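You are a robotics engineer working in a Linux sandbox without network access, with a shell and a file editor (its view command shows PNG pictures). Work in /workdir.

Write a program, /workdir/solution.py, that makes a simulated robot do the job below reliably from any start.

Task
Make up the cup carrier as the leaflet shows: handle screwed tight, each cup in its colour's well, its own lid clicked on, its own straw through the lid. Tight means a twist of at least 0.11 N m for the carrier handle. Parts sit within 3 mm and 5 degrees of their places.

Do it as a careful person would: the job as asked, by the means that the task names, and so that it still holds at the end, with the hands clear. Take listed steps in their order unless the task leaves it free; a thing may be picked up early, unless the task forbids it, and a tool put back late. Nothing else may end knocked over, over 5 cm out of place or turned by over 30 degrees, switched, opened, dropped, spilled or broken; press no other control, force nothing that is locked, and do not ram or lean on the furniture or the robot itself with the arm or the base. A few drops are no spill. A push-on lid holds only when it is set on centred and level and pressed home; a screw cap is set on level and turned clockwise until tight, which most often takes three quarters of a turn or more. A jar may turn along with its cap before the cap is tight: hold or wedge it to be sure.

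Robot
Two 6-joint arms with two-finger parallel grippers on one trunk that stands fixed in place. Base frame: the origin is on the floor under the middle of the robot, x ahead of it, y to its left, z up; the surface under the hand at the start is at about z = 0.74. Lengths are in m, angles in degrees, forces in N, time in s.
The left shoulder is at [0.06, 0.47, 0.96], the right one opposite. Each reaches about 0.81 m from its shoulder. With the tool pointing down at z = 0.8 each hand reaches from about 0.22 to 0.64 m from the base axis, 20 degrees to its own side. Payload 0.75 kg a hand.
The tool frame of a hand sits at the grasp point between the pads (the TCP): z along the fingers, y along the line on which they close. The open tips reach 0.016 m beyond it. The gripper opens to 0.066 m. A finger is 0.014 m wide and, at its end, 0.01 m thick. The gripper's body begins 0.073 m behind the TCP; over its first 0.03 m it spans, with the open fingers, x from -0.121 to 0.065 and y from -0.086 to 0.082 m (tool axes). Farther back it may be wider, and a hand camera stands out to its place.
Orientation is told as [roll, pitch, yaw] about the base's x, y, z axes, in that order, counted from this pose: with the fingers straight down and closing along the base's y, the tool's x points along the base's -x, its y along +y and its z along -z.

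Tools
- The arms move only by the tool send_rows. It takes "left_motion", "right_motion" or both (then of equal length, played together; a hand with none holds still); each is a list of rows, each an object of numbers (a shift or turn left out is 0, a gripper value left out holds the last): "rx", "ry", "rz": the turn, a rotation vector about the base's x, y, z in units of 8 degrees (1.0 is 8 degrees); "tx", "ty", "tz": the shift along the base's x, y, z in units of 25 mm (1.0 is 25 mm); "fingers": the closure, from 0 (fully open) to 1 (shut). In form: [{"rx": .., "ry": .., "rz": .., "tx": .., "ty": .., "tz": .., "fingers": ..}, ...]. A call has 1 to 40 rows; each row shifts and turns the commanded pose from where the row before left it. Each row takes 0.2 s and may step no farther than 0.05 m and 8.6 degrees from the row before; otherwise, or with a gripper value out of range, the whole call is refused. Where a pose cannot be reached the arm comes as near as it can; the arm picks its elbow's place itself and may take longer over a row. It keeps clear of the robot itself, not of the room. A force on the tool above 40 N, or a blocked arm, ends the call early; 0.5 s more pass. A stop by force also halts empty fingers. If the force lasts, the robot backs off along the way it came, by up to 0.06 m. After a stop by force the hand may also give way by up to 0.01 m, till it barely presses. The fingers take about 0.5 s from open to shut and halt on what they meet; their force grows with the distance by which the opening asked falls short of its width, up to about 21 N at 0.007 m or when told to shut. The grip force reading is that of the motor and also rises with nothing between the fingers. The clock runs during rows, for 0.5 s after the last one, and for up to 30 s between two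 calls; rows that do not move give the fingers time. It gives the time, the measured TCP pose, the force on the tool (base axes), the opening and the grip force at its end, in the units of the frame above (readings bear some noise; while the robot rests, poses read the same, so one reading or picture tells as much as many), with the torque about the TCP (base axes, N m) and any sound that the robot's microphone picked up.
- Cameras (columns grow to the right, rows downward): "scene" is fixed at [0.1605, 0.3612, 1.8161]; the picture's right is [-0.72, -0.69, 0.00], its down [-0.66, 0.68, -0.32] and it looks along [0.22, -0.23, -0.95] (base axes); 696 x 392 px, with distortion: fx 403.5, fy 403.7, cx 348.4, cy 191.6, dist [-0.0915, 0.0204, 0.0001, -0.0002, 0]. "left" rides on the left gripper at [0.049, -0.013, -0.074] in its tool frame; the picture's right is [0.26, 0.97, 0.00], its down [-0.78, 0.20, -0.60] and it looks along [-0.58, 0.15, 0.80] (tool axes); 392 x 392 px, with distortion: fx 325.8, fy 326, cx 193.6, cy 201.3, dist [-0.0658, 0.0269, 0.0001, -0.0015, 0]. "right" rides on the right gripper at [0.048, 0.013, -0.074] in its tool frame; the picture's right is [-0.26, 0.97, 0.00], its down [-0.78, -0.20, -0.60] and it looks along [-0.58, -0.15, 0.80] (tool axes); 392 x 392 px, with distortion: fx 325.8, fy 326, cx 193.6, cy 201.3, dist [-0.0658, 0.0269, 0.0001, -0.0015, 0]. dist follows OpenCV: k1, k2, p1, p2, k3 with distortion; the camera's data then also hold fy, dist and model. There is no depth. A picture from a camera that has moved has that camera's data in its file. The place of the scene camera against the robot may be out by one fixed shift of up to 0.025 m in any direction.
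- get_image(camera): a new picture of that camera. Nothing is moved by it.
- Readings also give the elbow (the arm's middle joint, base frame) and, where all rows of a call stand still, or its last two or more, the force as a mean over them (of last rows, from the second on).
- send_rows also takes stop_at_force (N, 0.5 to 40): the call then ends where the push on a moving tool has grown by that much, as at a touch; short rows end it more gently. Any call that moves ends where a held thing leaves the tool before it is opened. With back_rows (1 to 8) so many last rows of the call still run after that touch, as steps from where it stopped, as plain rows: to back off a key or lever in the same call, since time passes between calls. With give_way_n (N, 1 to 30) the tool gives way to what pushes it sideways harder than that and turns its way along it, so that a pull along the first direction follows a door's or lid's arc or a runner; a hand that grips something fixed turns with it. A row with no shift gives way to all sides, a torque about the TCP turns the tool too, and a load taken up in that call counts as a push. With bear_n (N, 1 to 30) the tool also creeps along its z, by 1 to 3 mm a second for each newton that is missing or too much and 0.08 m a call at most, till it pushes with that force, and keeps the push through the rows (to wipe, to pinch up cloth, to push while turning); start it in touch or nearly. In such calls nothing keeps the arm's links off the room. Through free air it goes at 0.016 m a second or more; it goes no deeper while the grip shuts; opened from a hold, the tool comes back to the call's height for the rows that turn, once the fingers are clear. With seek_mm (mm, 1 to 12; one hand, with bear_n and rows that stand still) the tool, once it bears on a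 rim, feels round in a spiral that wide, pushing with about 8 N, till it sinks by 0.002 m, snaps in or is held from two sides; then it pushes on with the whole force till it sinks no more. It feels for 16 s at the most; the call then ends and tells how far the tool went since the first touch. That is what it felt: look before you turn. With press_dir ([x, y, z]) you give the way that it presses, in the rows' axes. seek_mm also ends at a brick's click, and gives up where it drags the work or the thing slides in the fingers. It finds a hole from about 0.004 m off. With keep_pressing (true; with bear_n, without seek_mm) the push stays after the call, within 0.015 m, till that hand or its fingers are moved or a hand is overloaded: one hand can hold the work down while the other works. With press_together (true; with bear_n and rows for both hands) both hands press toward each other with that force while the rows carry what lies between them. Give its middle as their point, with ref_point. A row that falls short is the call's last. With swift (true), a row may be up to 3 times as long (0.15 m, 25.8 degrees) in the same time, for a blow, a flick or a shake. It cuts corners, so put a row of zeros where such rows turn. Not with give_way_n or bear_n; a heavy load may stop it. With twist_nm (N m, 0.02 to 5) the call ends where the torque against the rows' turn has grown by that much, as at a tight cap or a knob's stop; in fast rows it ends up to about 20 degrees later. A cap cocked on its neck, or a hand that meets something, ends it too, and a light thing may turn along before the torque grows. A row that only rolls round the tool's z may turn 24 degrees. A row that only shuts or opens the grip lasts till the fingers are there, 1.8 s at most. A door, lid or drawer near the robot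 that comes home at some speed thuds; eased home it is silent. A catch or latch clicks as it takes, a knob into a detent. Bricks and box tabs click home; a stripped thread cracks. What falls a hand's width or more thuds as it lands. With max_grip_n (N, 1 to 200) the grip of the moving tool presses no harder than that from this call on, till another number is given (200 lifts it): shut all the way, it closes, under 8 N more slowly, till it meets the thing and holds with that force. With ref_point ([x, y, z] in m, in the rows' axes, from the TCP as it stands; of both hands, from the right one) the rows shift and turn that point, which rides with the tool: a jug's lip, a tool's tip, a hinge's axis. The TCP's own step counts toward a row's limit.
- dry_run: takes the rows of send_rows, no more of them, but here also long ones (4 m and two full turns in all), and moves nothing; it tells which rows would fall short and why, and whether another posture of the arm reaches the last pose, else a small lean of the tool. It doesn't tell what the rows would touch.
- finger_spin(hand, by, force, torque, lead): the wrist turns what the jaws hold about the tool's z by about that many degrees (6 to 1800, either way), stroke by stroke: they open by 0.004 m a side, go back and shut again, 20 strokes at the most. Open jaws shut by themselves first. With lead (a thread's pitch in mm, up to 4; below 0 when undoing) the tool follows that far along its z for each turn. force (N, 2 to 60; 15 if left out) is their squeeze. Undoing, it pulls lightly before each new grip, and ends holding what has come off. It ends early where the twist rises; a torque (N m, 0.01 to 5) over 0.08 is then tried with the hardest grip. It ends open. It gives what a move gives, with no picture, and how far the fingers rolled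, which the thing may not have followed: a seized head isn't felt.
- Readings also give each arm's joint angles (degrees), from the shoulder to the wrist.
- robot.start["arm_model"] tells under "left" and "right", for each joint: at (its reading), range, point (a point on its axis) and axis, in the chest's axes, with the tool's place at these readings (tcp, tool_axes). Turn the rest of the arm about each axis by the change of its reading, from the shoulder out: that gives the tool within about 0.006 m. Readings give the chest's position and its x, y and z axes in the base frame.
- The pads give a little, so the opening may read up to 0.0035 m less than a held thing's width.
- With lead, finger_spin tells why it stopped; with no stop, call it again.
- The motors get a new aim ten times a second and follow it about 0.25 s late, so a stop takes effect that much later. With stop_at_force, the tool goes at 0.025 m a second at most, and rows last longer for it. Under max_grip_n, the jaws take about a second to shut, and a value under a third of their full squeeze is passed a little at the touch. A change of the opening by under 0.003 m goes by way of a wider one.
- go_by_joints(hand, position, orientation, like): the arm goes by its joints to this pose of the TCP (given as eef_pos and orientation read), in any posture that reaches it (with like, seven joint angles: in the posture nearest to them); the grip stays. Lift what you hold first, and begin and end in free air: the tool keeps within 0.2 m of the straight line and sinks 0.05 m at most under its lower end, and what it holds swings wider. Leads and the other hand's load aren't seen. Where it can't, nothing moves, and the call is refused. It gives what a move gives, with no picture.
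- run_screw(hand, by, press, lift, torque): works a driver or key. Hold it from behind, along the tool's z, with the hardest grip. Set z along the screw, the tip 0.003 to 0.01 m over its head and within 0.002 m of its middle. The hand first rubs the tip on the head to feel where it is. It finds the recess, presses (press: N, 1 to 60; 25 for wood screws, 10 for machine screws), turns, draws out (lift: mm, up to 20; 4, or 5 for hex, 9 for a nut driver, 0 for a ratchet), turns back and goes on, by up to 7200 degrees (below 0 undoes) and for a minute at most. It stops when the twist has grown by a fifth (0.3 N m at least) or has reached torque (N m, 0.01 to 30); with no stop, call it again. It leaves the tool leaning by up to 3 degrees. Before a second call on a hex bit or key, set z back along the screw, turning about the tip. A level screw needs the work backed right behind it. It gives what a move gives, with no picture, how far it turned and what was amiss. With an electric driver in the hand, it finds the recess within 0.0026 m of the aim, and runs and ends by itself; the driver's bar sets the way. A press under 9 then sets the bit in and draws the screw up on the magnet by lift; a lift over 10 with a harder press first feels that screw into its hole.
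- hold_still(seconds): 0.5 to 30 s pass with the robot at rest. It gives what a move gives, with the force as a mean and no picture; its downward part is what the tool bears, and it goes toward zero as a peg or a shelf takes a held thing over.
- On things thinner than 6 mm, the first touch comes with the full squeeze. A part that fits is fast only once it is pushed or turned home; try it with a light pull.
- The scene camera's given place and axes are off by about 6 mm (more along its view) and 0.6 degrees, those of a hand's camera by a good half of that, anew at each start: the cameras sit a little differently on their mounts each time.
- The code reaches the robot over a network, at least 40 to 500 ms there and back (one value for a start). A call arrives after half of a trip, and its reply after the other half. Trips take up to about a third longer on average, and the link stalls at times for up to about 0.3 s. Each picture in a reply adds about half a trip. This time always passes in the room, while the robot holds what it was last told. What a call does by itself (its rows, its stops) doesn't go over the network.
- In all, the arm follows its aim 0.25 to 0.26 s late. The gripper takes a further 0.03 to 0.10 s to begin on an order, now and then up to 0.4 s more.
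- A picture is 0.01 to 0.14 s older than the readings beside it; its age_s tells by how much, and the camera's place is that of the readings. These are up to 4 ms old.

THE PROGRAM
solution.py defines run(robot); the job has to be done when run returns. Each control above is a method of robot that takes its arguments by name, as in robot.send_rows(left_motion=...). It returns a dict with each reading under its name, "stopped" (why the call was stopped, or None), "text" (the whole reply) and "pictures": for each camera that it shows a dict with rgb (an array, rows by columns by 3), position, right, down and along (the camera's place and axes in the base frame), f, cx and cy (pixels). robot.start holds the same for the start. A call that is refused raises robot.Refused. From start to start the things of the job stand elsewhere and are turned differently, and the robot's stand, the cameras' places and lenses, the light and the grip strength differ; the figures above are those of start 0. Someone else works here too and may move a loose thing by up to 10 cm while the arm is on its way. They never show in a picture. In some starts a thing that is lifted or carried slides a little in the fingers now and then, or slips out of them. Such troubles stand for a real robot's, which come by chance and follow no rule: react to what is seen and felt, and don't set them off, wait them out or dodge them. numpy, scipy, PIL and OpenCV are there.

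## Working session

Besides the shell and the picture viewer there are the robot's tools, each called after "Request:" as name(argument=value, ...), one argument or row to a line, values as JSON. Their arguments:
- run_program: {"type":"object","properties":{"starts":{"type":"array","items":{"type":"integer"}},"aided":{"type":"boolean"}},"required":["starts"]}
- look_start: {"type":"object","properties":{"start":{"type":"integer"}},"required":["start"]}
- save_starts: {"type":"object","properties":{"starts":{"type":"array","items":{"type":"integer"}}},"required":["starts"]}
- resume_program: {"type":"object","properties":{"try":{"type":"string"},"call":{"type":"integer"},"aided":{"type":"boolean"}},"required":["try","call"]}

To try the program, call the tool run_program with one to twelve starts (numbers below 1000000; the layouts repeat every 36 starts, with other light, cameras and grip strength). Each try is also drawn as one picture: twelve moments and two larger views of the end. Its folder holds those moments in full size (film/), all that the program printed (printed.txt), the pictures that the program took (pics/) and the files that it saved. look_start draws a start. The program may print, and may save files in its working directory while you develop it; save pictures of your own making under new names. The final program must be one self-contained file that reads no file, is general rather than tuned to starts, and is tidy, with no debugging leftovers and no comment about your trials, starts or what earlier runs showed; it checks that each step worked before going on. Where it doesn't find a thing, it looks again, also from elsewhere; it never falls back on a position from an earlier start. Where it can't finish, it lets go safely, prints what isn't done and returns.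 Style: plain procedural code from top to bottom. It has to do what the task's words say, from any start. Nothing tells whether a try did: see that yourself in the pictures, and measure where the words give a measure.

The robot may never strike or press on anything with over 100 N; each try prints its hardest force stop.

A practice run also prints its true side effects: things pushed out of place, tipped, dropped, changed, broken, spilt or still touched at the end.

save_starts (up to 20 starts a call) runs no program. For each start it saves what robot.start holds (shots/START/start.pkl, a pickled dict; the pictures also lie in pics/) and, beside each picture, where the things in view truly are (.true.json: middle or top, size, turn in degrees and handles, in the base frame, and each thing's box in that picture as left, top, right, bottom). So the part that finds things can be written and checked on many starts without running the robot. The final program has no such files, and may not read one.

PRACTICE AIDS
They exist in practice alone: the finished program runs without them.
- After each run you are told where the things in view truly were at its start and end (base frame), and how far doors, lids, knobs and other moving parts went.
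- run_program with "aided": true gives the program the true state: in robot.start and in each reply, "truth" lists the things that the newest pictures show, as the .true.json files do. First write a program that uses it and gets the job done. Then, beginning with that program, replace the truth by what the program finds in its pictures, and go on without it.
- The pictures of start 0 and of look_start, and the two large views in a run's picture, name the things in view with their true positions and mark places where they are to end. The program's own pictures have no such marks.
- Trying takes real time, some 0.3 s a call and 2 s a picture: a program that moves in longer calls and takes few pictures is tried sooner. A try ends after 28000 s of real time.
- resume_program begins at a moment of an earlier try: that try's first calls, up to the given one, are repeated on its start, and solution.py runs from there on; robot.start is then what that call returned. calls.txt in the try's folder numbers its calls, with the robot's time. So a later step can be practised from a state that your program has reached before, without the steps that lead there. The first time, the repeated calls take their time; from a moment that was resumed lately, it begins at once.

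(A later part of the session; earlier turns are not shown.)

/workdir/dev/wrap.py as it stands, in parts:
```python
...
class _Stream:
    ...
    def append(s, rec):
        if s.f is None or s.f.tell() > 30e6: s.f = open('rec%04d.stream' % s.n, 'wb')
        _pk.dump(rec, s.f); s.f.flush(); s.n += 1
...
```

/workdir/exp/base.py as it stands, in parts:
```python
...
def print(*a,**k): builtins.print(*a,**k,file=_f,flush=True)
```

```bash
cd /workdir; cat runs/037_start149/printed.txt; wc -l runs/037_start149/calls.txt; tail -n 230 runs/037_start149/calls.txt | cut -c1-150 | head -n 60; ls runs/037_start149/pics | wc -l; cat exp/x8.py | head -150; cat dev/wrap.py
```

```text
Setback: the red lid does not go into its place
Setback: the red lid does not go into its place
Setback: 'red cup'
Setback: 'red cup'
Setback: 'red cup'
While leaving: the left arm was stopped: stopped in row 27 (left hand): the force on the tool passed its limit at 52 N (the readings are from after the stop); the commanded pose is now the measured one
Not done: red cup, red lid, green lid, blue lid, red straw, green straw, blue straw
642 runs/037_start149/calls.txt
413 1113.8 s get_image
414 1124.5 s send_rows
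415 1124.6 s get_image
416 1131.1 s send_rows
417 1131.2 s get_image
418 1143.7 s send_rows
419 1145.9 s send_rows
420 1146.0 s get_image
421 1148.7 s send_rows
422 1148.8 s get_image
423 1151.5 s send_rows
424 1153.5 s send_rows
425 1154.3 s send_rows
426 1156.7 s send_rows
427 1156.8 s get_image
428 1157.7 s get_image
429 1167.1 s send_rows
430 1167.2 s get_image
431 1172.0 s send_rows
432 1172.1 s get_image
433 1188.5 s send_rows
434 1195.0 s send_rows
435 1195.1 s get_image
436 1208.6 s send_rows
437 1210.4 s send_rows
438 1210.5 s get_image
439 1222.6 s send_rows
440 1225.6 s send_rows
441 1225.7 s get_image
442 1228.5 s send_rows
443 1230.1 s send_rows
444 1231.5 s send_rows
445 1232.9 s send_rows
446 1233.0 s get_image
447 1235.4 s send_rows
448 1236.8 s send_rows
449 1236.9 s get_image
450 1239.2 s send_rows
451 1239.3 s get_image
452 1242.1 s send_rows
453 1243.9 s send_rows
454 1246.0 s send_rows
455 1246.8 s send_rows
456 1249.2 s send_rows
457 1249.4 s get_image
458 1249.9 s get_image
459 1261.6 s send_rows
460 1262.6 s send_rows
461 1262.8 s get_image
462 1269.5 s send_rows
463 1269.6 s get_image
464 1276.7 s send_rows
465 1285.8 s send_rows
466 1286.7 s send_rows
467 1286.8 s get_image
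468 1287.5 s get_image
469 1297.2 s send_rows
470 1297.3 s get_image
471 1304.6 s send_rows
472 1304.7 s get_image
460
def _logged(name, after):
    f = globals()[name]
    def g(*a, **k):
        try: r = f(*a, **k)
        except Setback as e:
            if not getattr(e, 'told', 0): L('== SETBACK in', name, e); e.told = 1
            raise
        except Exception as e:
            if not getattr(e, 'told', 0): L('== Error in', name, repr(e)); L(_tb.format_exc()); e.told = 1
            raise
        s = after(r, *a)
        if s: L('==', name, s)
        return r
    globals()[name] = g
def _grip(g): return 'h%.0f t%.0f' % (1e3 * put(g['tool'], np.array([[.003, 0, .006]]))[0, 2], np.degrees(np.arctan2(g['tool'][0, 2], -g['tool'][2, 2])))
_logged('survey', lambda r, *a: (report(), checkpoint('survey')) and 'missing %s' % [n for n in PARTS if n not in things])
_logged('plan_step', lambda r, *a: '%.0f %s' % (r[0] / DEG, r[1]))
_logged('plan_stroke', lambda r, *a: '%s %s q %s %.0f' % (r[0], _grip(r[1]), (r[2][0] / DEG).round(), r[3] / DEG))
_logged('stroke', lambda r, *a: 'along %.0f pried %d total %.0f %s | %s' % (r[0] / DEG, r[1], state['screwed'] / DEG, rel('handle', 'carrier'), truth_error('carrier')))
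_logged('close_on', lambda r, h, n, g, st: '%s %s %s gap %.1f q %s' % (h, n, _grip(g), arms[h]['gap'] * 1e3, (joints(h) / DEG).round()) if things[n]['parent'] != 'carrier' else '')
_logged('as_planned', lambda r, h, n, st: '' if r else 'REPLAN ' + n)
_logged('hover', lambda r, h, n: '%s q %s' % (rel(n, seat(n)[0]), (joints(h) / DEG).round()))
_logged('lower', lambda r, h, n, above: '%.1f: %.1f %s' % (above * 1e3, r * 1e3, rel(n, seat(n)[0])))
_logged('press', lambda r, h, n, f: '%.1f %s' % (height(n) * 1e3, rel(n, seat(n)[0])))
_logged('install', lambda r, h, n, st: '%s %s | %s' % ('DONE' if n in state['done'] else 'KEPT', rel(n, seat(n)[0]), truth_error(n)))
_logged('put_down', lambda r, h, n, st: truth_error(n))
_logged('hand_over', lambda r, h, n, *a: truth_error(n))
_logged('look_again', lambda r, *a: report() or 'missing %s done %d' % ([n for n in PARTS if n not in things], len(state['done'])))
for _n in ('work', 'free_hand', 'pick', 'calibrate'): _logged(_n, lambda *a: '')
_ease_off = ease_off
def ease_off(hand):
    L('=  before easing', status(hand)); _ease_off(hand)
# ---- injected troubles for start numbers 1000..1999
_START = int(_os.getcwd().split('start')[-1]) if '_start' in _os.getcwd() else 0
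_R = np.random.default_rng(_START)
_DROP = list(_R.choice(PARTS, 2, replace=False)) if 1000 <= _START < 2000 else []
_MOVE = list(_R.choice(PARTS[:7], 1)) if 1000 <= _START < 2000 else []
_SHIFT = list(_R.choice(PARTS, 1)) if 1000 <= _START < 2000 else []
_send = send
def send(hand, poses, **o):
    n = load(hand)
    if n in _DROP and len(poses) > 14:
        _DROP.remove(n); k = int(_R.integers(3, len(poses) - 4)); _send(hand, poses[:k])
        L('== INJECT drop', n, (where(n)[:3, 3] * 1e3).round())
        _set_fingers(hand, arms[hand]['gap'] + 0.02); _set_fingers(hand, 0)
        for h in HANDS: arms[h]['in_step'] = False
        return 'held thing left the tool (injected)'
    return _send(hand, poses, **o)
_pick = pick
def pick(name):
    for todo, n in ((_MOVE, name), (_SHIFT, 'carrier')):
        if name in todo:
            todo.remove(name)
            for _ in range(100):
                d = _R.normal(size=2); d *= _R.uniform(0.03, 0.1 if n != 'carrier' else 0.06) / norm(d)
                c = (where(n) @ SHAPES[n][0]['centre'])[:3, 3]
                T = shift(*(c[:2] + d)) @ turn(2, _R.uniform(-.4, .4)) @ shift(*-c[:2]) @ where(n)
                if distances(surroundings([n, *(state['done'] if n == 'carrier' else [])]), (T @ SHAPES[n][0]['centre'])[None, :3, 3]).min() > (0.1 if n == 'carrier' else 0.06) and c[0] + d[0] > state['front edge'] + 0.08:
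                    things[n]['base'] = T; L('== INJECT move', n, (d * 1e3).round()); break
    return _pick(name)
_survey = survey
def survey(pictures):
    _survey(pictures)
    if 2000 <= _START < 3000:
        keep = GRIPS['lid']; GRIPS['lid'] = [g for g in keep if g['width'] < 0.03 and g['tool'][2, 2] > -0.8]
        n = 'red lid'; _, hand, grip, st = max((best_grip(h, n, where(n), np.zeros(3), 0.03, scene_with(n, where(n))) for h in HANDS), key=lambda w: w[0]); GRIPS['lid'] = keep
        close_on(hand, n, grip, st); take_up(hand, n); glide(hand, shift(z=0.03) @ where(hand), free=False); best = (-np.inf, None)
        for _ in range(500):
            z = _R.uniform(0.05, 0.2); p = where('carrier')[:2, 3] + [0, 0.2] + _R.normal(size=2) * [0.05, 0.1]; t = _R.uniform(95, 145)
            m, st = plan_placing(hand, n, shift(*p, TABLE + z) @ turn(2, _R.uniform(0, 7)) @ turn(1, t * DEG), 0.02); m += t / 5 - 50 * z
            if distances(surroundings([n]), np.array([[*p, TABLE + 0.02]])).min() > 0.05 and p[0] > state['front edge'] + 0.1 and m > best[0]: best, at = (m, st, z, t), np.r_[p, TABLE]
        L('== INJECT flip', n, best[0], best[2:])
        travel(hand, best[1][0]); set_fingers(hand, 0.05); set_fingers(hand, 0)
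        state['spot'] = at
        raise Setback('flipped')
_REPLAN = list(_R.choice(PARTS, 4, replace=False)) if 3000 <= _START < 4000 else []
_as_planned = as_planned
def as_planned(hand, name, stages):
    if name in _REPLAN:
        _REPLAN.remove(name); L('== INJECT replan', name); return False
    return _as_planned(hand, name, stages)
if 4000 <= _START < 5000:
    _pick4, _once = pick, [1]
    def pick(name):
        _pick4(name)
        if _once:
            _once.pop(); hand = things[name]['parent']
            for _ in range(30):
                a = _R.uniform(0, 7); k = (where(name) @ shift(z=KNOB))[:3, 3]
                try: glide(hand, shift(*(k + [0, 0, 0.015])) @ twist(np.r_[0, 0, 0, np.cos(a) * .15, np.sin(a) * .15, 0]) @ shift(*-k) @ where(hand), free=False); break
                except Setback: pass
            L('== INJECT topple', (where(name)[:3, 3] * 1e3).round())
            _set_fingers(hand, 0.06); note(state['robot'].hold_still(seconds=1.5)); _set_fingers(hand, 0)
            raise Setback('toppled')
    def screw_tight():
        state['tries'] = 99; raise Setback('far enough')
run = wrapped(run)


# ======== dev wrapper (not in the final program)
import pickle as _pk, time as _tm, builtins as _bi, traceback as _tb, copy as _cp, os as _os
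np.set_printoptions(precision=2, suppress=True, linewidth=200)
_logf = None
class _Stream:
    n = 0; f = None
    def __len__(s): return s.n
    def append(s, rec):
        if s.f is None or s.f.tell() > 30e6: s.f = open('rec%04d.stream' % s.n, 'wb')
        _pk.dump(rec, s.f); s.f.flush(); s.n += 1
_REC = _Stream()
_TRUTH = {}
_SEEN = {}
_T0 = _tm.time()
def L(*a):
    global _logf
    if _logf is None: _logf = open('log.txt', 'w')
    _bi.print('[%d %.0fs]' % (len(_REC), _tm.time() - _T0), *a, file=_logf, flush=True)
def snapshot():
    return _cp.deepcopy(dict(state={k: v for k, v in state.items() if k not in ('robot', 'reply')}, arms=arms, things=things, fixtures=fixtures, keep_out=keep_out))
class _Robot:
    def __init__(s, robot): s.r = robot; s.start = robot.start; s.Refused = robot.Refused
    def __getattr__(s, name):
        def f(**k):
            r = getattr(s.r, name)(**k)
            rec = dict(name=name, k=k, r={a: b for a, b in r.items() if a != 'text'}, text=r.get('text', '')[-400:])
            if name == 'get_image': rec['snap'] = snapshot()
            _REC.append(rec)
            if name == 'get_image':
                for t in r.get('truth', []): _TRUTH.setdefault(t['name'], []).append((len(_REC), t))
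            if r.get('stopped'): L('STOP', r['stopped'])
            if r.get('heard'): L('HEARD', r['heard'])
            hard = r.get('hardest press of base, trunk or arm so far')
            if hard and hard != _SEEN.get('hard'): L('ARMPRESS', hard); _SEEN['hard'] = hard
            return r
        return f
_TN = {'carrier': 'cup carrier', 'handle': 'carrier handle', 'cup': 'juice cup', 'lid': 'cup lid', 'straw': 'cup straw', 'tray': 'scrap tray'}
_HALF = {'carrier': .023, 'handle': .1, 'cup': .059, 'lid': .011, 'straw': .0875, 'tray': .015}
def truth_error(name):
    if kind(name) not in _HALF: return ''
    T = where(name); c = put(T, np.array([[0, 0, _HALF[kind(name)]]]))[0]
    tilt = np.degrees(np.arccos(np.clip(T[2, 2], -1, 1)))
    l = _TRUTH.get(_TN[kind(name)], [])
    if not l: return '%s tilt %.1f' % (c * 1e3, tilt)
    n, t = min(l, key=lambda e: norm(np.array(e[1]['centre']) - c) + 0.0005 * min(len(_REC) - e[0], 30))
    return '%s err %s tilt %.1f/%s yaw %s age %d' % ((c * 1e3).round(1), ((c - t['centre']) * 1e3).round(1), tilt, t['tilt'], t['yaw'], len(_REC) - n)
def report():
    for name in present(): L('  ', name, things[name]['parent'], truth_error(name))
_observe = observe
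def observe(name, picture, *a):
    r = _observe(name, picture, *a)
    if r is not None: L('    obs', picture['camera'][:5], name, r, '%.2f/%d' % _LASTFIT[0], truth_error(name))
    return r
_fit = fit
_LASTFIT = [(0, 0)]
def fit(*a):
    r = _fit(*a); _LASTFIT[0] = (r['share'], r['seen']); return r
_follow = follow
def follow(hand, path, free=True, **o):
    r = _follow(hand, path, free, **o)
    L('  move', hand, len(path), 'err', (where(hand) - tool(hand, path[-1]))[:3, 3] * 1e3, 'dq', (joints(hand) - path[-1]) / DEG, 'q', (joints(hand) / DEG).round(), 'F', state['reply'][hand + '_contact_force'])
    return r
def wrapped(job):
    def run(robot):
        global _T0
        _T0 = _tm.time()
        try: job(_Robot(robot))
        except Exception:
            L(_tb.format_exc()); _bi.print(_tb.format_exc()[-600:])
        report(); checkpoint('end'); _REC.append(dict(name='end', snap=snapshot(), start=robot.start))
        import resource; L('peak MB', resource.getrusage(resource.RUSAGE_SELF).ru_maxrss // 1024, 'cpu', _tm.process_time())
    return run
def checkpoint(label):
    "save the state so that a later try can resume here"
    L('CHECKPOINT', label, 'call', _BASE[0] + len(_REC))
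    _pk.dump((_BASE[0] + len(_REC), snapshot(), state['reply'], _TRUTH), open('cp_%s.pkl' % label, 'wb'))
_BASE = [0]
def resume(robot, path):
    n, snap, reply, truth = _pk.load(open(path, 'rb')); _BASE[0] = n
    for k, t in (('state', state), ('arms', arms), ('things', things), ('fixtures', fixtures), ('keep_out', keep_out)): t.clear(); t.update(snap.get(k, {}))
    state.update(robot=robot, reply=reply); note(robot.hold_still(seconds=0.5))
    _TRUTH.update({k: [(0, t) for _, t in l[-8:]] for k, l in truth.items()})
def rel(name, base):
    T = inverse(where(base)) @ where(name)
    return '%s in %s: %s tilt %.1f' % (name, base, (T[:3, 3] * 1e3).round(1), np.degrees(np.arccos(min(T[2, 2], 1))))
def status(hand):
    r = state['reply']
    return '%s gap %.1f grip %.1f F %s T %s' % (hand, r[hand + '_finger_gap'] * 1e3, r[hand + '_grasp_force'], r[hand + '_contact_force'], r[hand + '_torque'])
_set_fingers = set_fingers
def set_fingers(hand, gap):
    _set_fingers(hand, gap); L('  fingers', gap, status(hand))
```

```bash
cd /workdir; ls runs/037_start149/pics | sed -n '270,460p' | tr '\n' ' '; cat mont.py; ls runs/037_start149/
```

```text
447_right.png 449_right.json 449_right.png 454_right.json 454_right.png 459_left.json 459_left.png 460_right.json 460_right.png 462_right.json 462_right.png 464_right.json 464_right.png 468_right.json 468_right.png 470_right.json 470_right.png 475_left.json 475_left.png 476_right.json 476_right.png 478_right.json 478_right.png 480_right.json 480_right.png 483_right.json 483_right.png 487_right.json 487_right.png 490_right.json 490_right.png 495_right.json 495_right.png 498_right.json 498_right.png 500_right.json 500_right.png 506_left.json 506_left.png 507_right.json 507_right.png 510_right.json 510_right.png 512_right.json 512_right.png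 517_left.json 517_left.png 518_right.json 518_right.png 520_right.json 520_right.png 522_right.json 522_right.png 525_right.json 525_right.png 529_left.json 529_left.png 530_right.json 530_right.png 532_right.json 532_right.png 534_right.json 534_right.png 536_right.json 536_right.png 540_left.json 540_left.png 541_right.json 541_right.png 544_right.json 544_right.png 549_right.json 549_right.png 553_left.json 553_left.png 554_right.json 554_right.png 556_right.json 556_right.png 558_right.json 558_right.png 560_right.json 560_right.png 562_right.json 562_right.png 564_right.json 564_right.png 566_right.json 566_right.png 568_right.json 568_right.png 574_right.json 574_right.png 579_right.json 579_right.png 583_left.json 583_left.png 584_right.json 584_right.png 586_right.json 586_right.png 591_right.json 591_right.png 596_right.json 596_right.png 600_left.json 600_left.png 601_right.json 601_right.png 603_right.json 603_right.png 606_right.json 606_right.png 614_right.json 614_right.png 616_right.json 616_right.png 619_scene.json 619_scene.png 621_right.json 621_right.png 623_right.json 623_right.png 625_right.json 625_right.png 627_scene.json 627_scene.png 629_right.json 629_right.png 631_right.json 631_right.png 633_right.json 633_right.png 635_right.json 635_right.png 637_right.json 637_right.png 639_scene.json 639_scene.png 641_right.json 641_right.png 643_right.json 643_right.png 645_scene.json 645_scene.png 647_right.json 647_right.png 649_right.json 649_right.png 651_right.json 651_right.png 653_scene.json 653_scene.png 655_right.json 655_right.png 657_right.json 657_right.png 659_right.json 659_right.png 661_right.json 661_right.png 663_right.json 663_right.png 665_scene.json 665_scene.png 667_right.json 667_right.png 669_right.json 669_right.png 672_scene.json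 672_scene.png 674_right.json 674_right.png 676_right.json 676_right.png 679_right.json 679_right.png 682_scene.json 682_scene.png 684_right.json 684_right.png 686_right.json 686_right.png 688_right.json 688_right.png 690_right.json 690_right.png 692_right.json 692_right.png 694_scene.json 694_scene.png import sys,cv2,numpy as np
def mont(files,out,cols=3,scale=1.5):
    ims=[]
    for f in files:
        im=cv2.imread(f) if isinstance(f,str) else f
        im=cv2.resize(im,None,fx=scale,fy=scale,interpolation=cv2.INTER_CUBIC)
        if isinstance(f,str): cv2.putText(im,f.split('/')[-1][:-4],(3,14),0,0.5,(0,255,255),1)
        ims.append(im)
    H=max(i.shape[0] for i in ims);W=max(i.shape[1] for i in ims)
    ims=[cv2.copyMakeBorder(i,0,H-i.shape[0],0,W-i.shape[1],0) for i in ims]
    while len(ims)%cols: ims.append(np.zeros_like(ims[0]))
    cv2.imwrite(out,np.vstack([np.hstack(ims[i:i+cols]) for i in range(0,len(ims),cols)]))
if __name__=='__main__':
    mont(sys.argv[4:],sys.argv[1],int(sys.argv[2]),float(sys.argv[3]))
calls.txt
film
film.png
pics
printed.txt
solution.py
```

View /workdir/runs/037_start149/film.png

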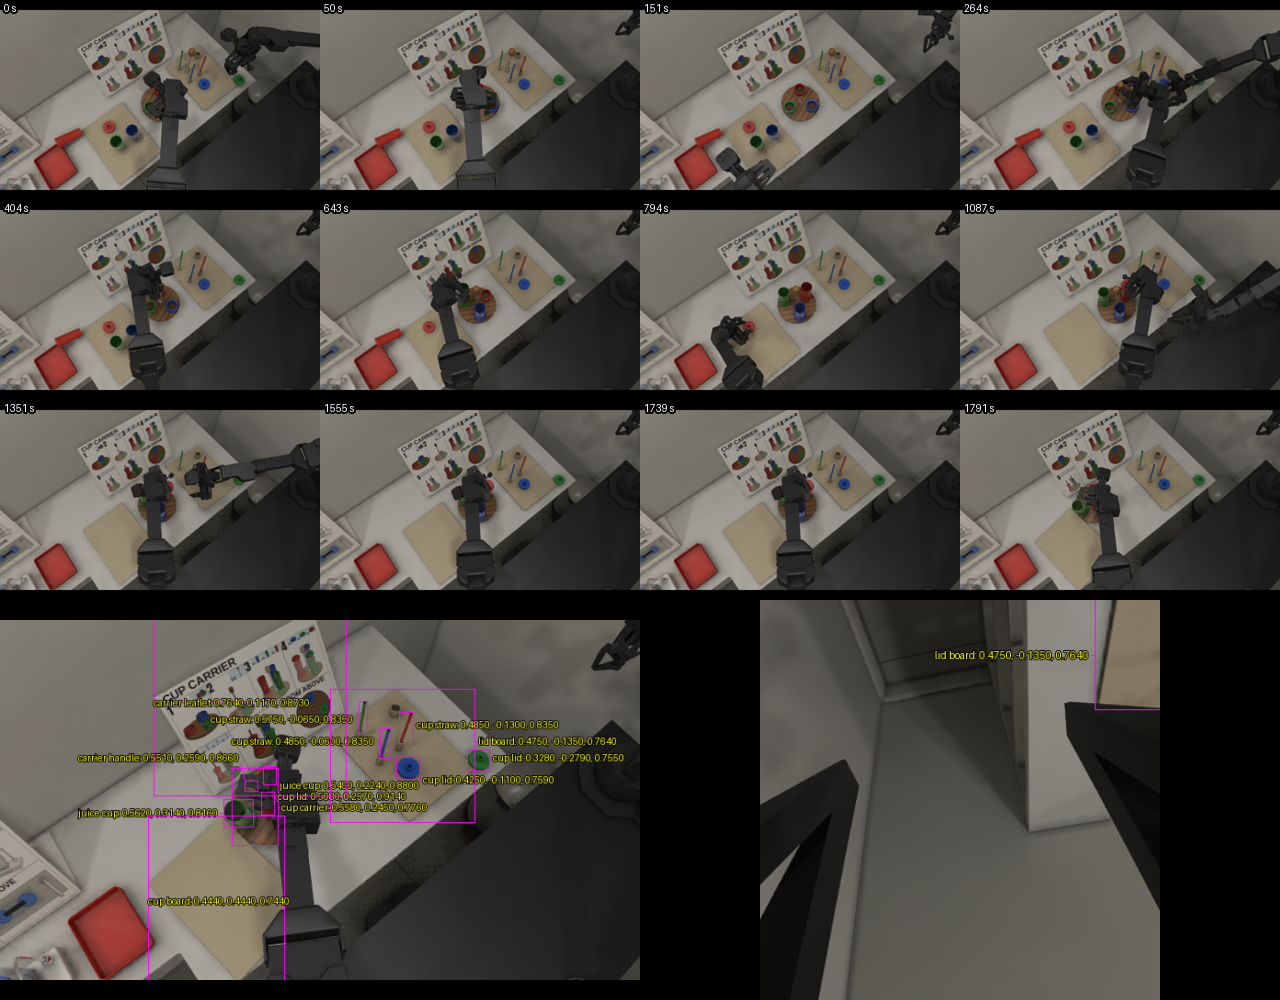

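```bash
cd /workdir; ls runs/037_start149/pics | grep png | sed -n '100,140p' | tr '\n' ' '; sed -n '330,412p' runs/037_start149/calls.txt | awk '{printf "%s:%s:%s ", $1,$2,substr($4,1,4)}'
```

```text
351_right.png 353_right.png 355_right.png 357_right.png 363_left.png 364_right.png 366_right.png 368_right.png 370_right.png 375_left.png 376_right.png 379_right.png 381_right.png 386_left.png 387_right.png 390_right.png 392_right.png 397_left.png 398_right.png 402_right.png 404_right.png 407_right.png 412_left.png 413_right.png 415_right.png 418_right.png 427_right.png 430_right.png 432_scene.png 434_left.png 435_right.png 437_right.png 440_right.png 442_right.png 444_right.png 447_right.png 449_right.png 454_right.png 459_left.png 460_right.png 462_right.png 330:873.5:send 331:875.5:send 332:875.7:get_ 333:876.3:get_ 334:886.4:send 335:886.5:get_ 336:889.2:send 337:889.4:get_ 338:892.2:send 339:894.3:send 340:895.4:send 341:897.3:send 342:897.4:get_ 343:898.0:get_ 344:911.2:send 345:916.5:send 346:916.6:get_ 347:919.3:send 348:919.4:get_ 349:922.1:send 350:924.1:send 351:924.9:send 352:926.9:send 353:927.1:get_ 354:927.7:get_ 355:940.9:send 356:945.1:send 357:945.2:get_ 358:952.5:send 359:952.6:get_ 360:955.3:send 361:956.7:send 362:957.0:get_ 363:959.7:send 364:961.8:send 365:962.6:send 366:964.6:send 367:964.8:get_ 368:965.4:get_ 369:979.3:send 370:979.4:get_ 371:982.4:send 372:983.8:send 373:984.0:get_ 374:986.7:send 375:988.8:send 376:989.6:send 377:991.7:send 378:993.3:send 379:999.7:send 380:1008.9:send 381:1009.0:get_ 382:1018.5:send 383:1020.3:send 384:1020.4:get_ 385:1029.1:send 386:1029.2:get_ 387:1034.3:send 388:1034.4:get_ 389:1035.0:get_ 390:1045.5:send 391:1045.8:get_ 392:1059.0:send 393:1063.4:send 394:1063.5:get_ 395:1073.1:send 396:1073.3:get_ 397:1079.7:send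 398:1079.9:get_ 399:1086.8:send 400:1086.9:get_ 401:1097.8:send 402:1097.9:get_ 403:1100.6:send 404:1102.0:send 405:1103.5:send 406:1104.9:send 407:1105.0:get_ 408:1107.7:send 409:1109.8:send 410:1110.6:send 411:1113.1:send 412:1113.2:get_ 
```

```bash
cd /workdir; P=runs/037_start149/pics; ls $P | grep png | sed -n '85,100p' | tr '\n' ' '; python3 mont.py v/a.png 4 0.9 $P/355_right.png $P/357_right.png $P/364_right.png $P/366_right.png $P/370_right.png $P/376_right.png $P/379_right.png $P/381_right.png $P/387_right.png $P/392_right.png $P/398_right.png $P/404_right.png $P/407_right.png $P/413_right.png $P/415_right.png $P/418_right.png
```

```text
297_right.png 304_left.png 305_right.png 309_left.png 312_left.png 319_left.png 320_right.png 322_right.png 324_right.png 329_right.png 335_left.png 336_right.png 341_left.png 343_left.png 350_left.png 351_right.png 
```

View /workdir/v/a.png

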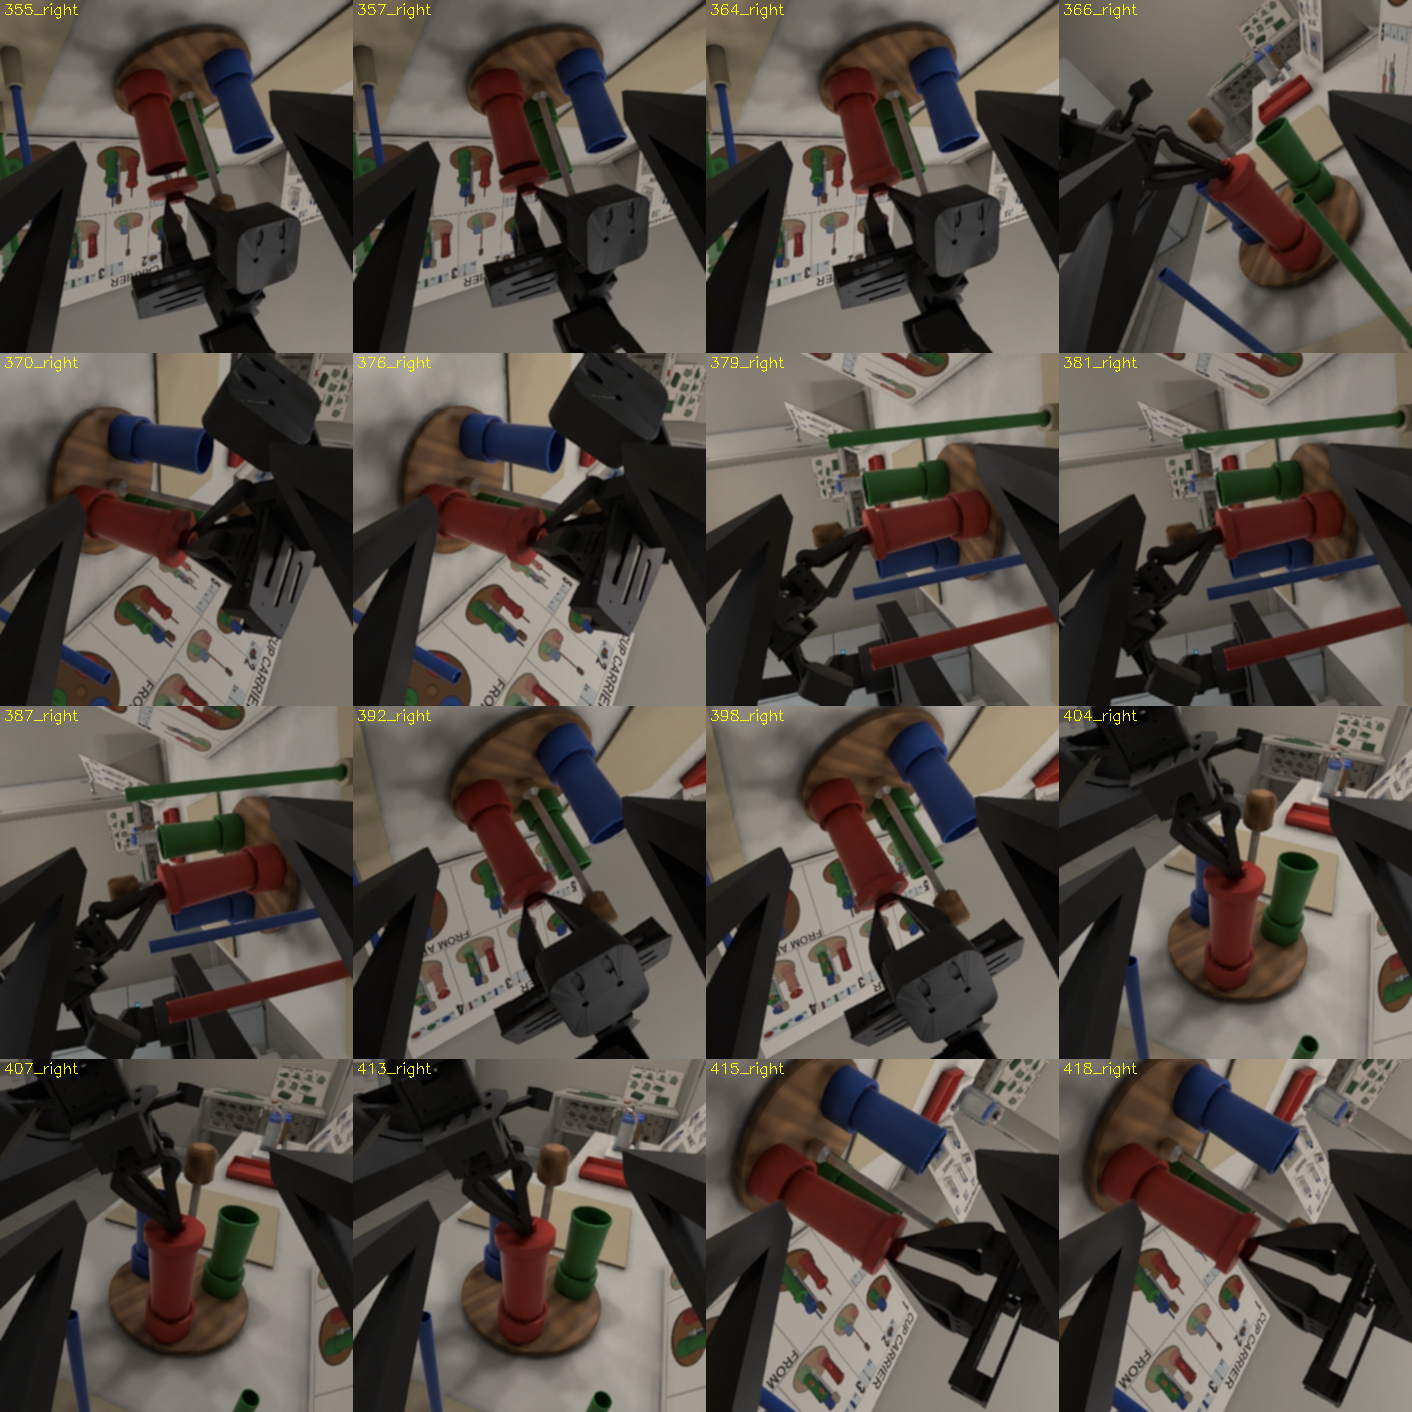

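```bash
cd /workdir; cat runs/03[1-6]*/log.txt | grep HEARD | sed 's/.*HEARD//' | sed 's/[0-9.]\+/N/g' | sort | uniq -c | sort -rn | head -20; python3 - <<'E'
import glob,re
ok=[];bad=[]
for f in sorted(glob.glob('/workdir/runs/03[1-6]*/log.txt')):
    heard=[];seq=[]
    for l in open(f):
        if '== hover' in l: heard=[];seq=[]
        if 'HEARD' in l: heard.append(len(seq))
        if '== lower' in l and ' lid in' in l: seq.append(float(l.split('== lower')[1].split()[1]))
        if '== press' in l and ' lid in' in l:
            h=float(l.split('== press')[1].split()[0]); (ok if heard else bad).append((f.split('/')[3],seq,h,heard))
import numpy as np
print(len(ok),len(bad)); print(np.percentile([o[2] for o in ok],[0,5,25,50,75,95,100])); print(np.percentile([o[1][-1] for o in ok],[0,5,25,50,75,95,100]))
print(sum(o[3][0]<len(o[1]) for o in ok),'heard in lower')
for b in bad: print(b)
E
```

```text
    168  snap
     13  thud
168 0
[-6.5   -3.165 -1.8   -0.6    0.     0.965  3.   ]
[-0.5  0.2  1.   1.2  1.7  2.6  4.4]
24 heard in lower
```

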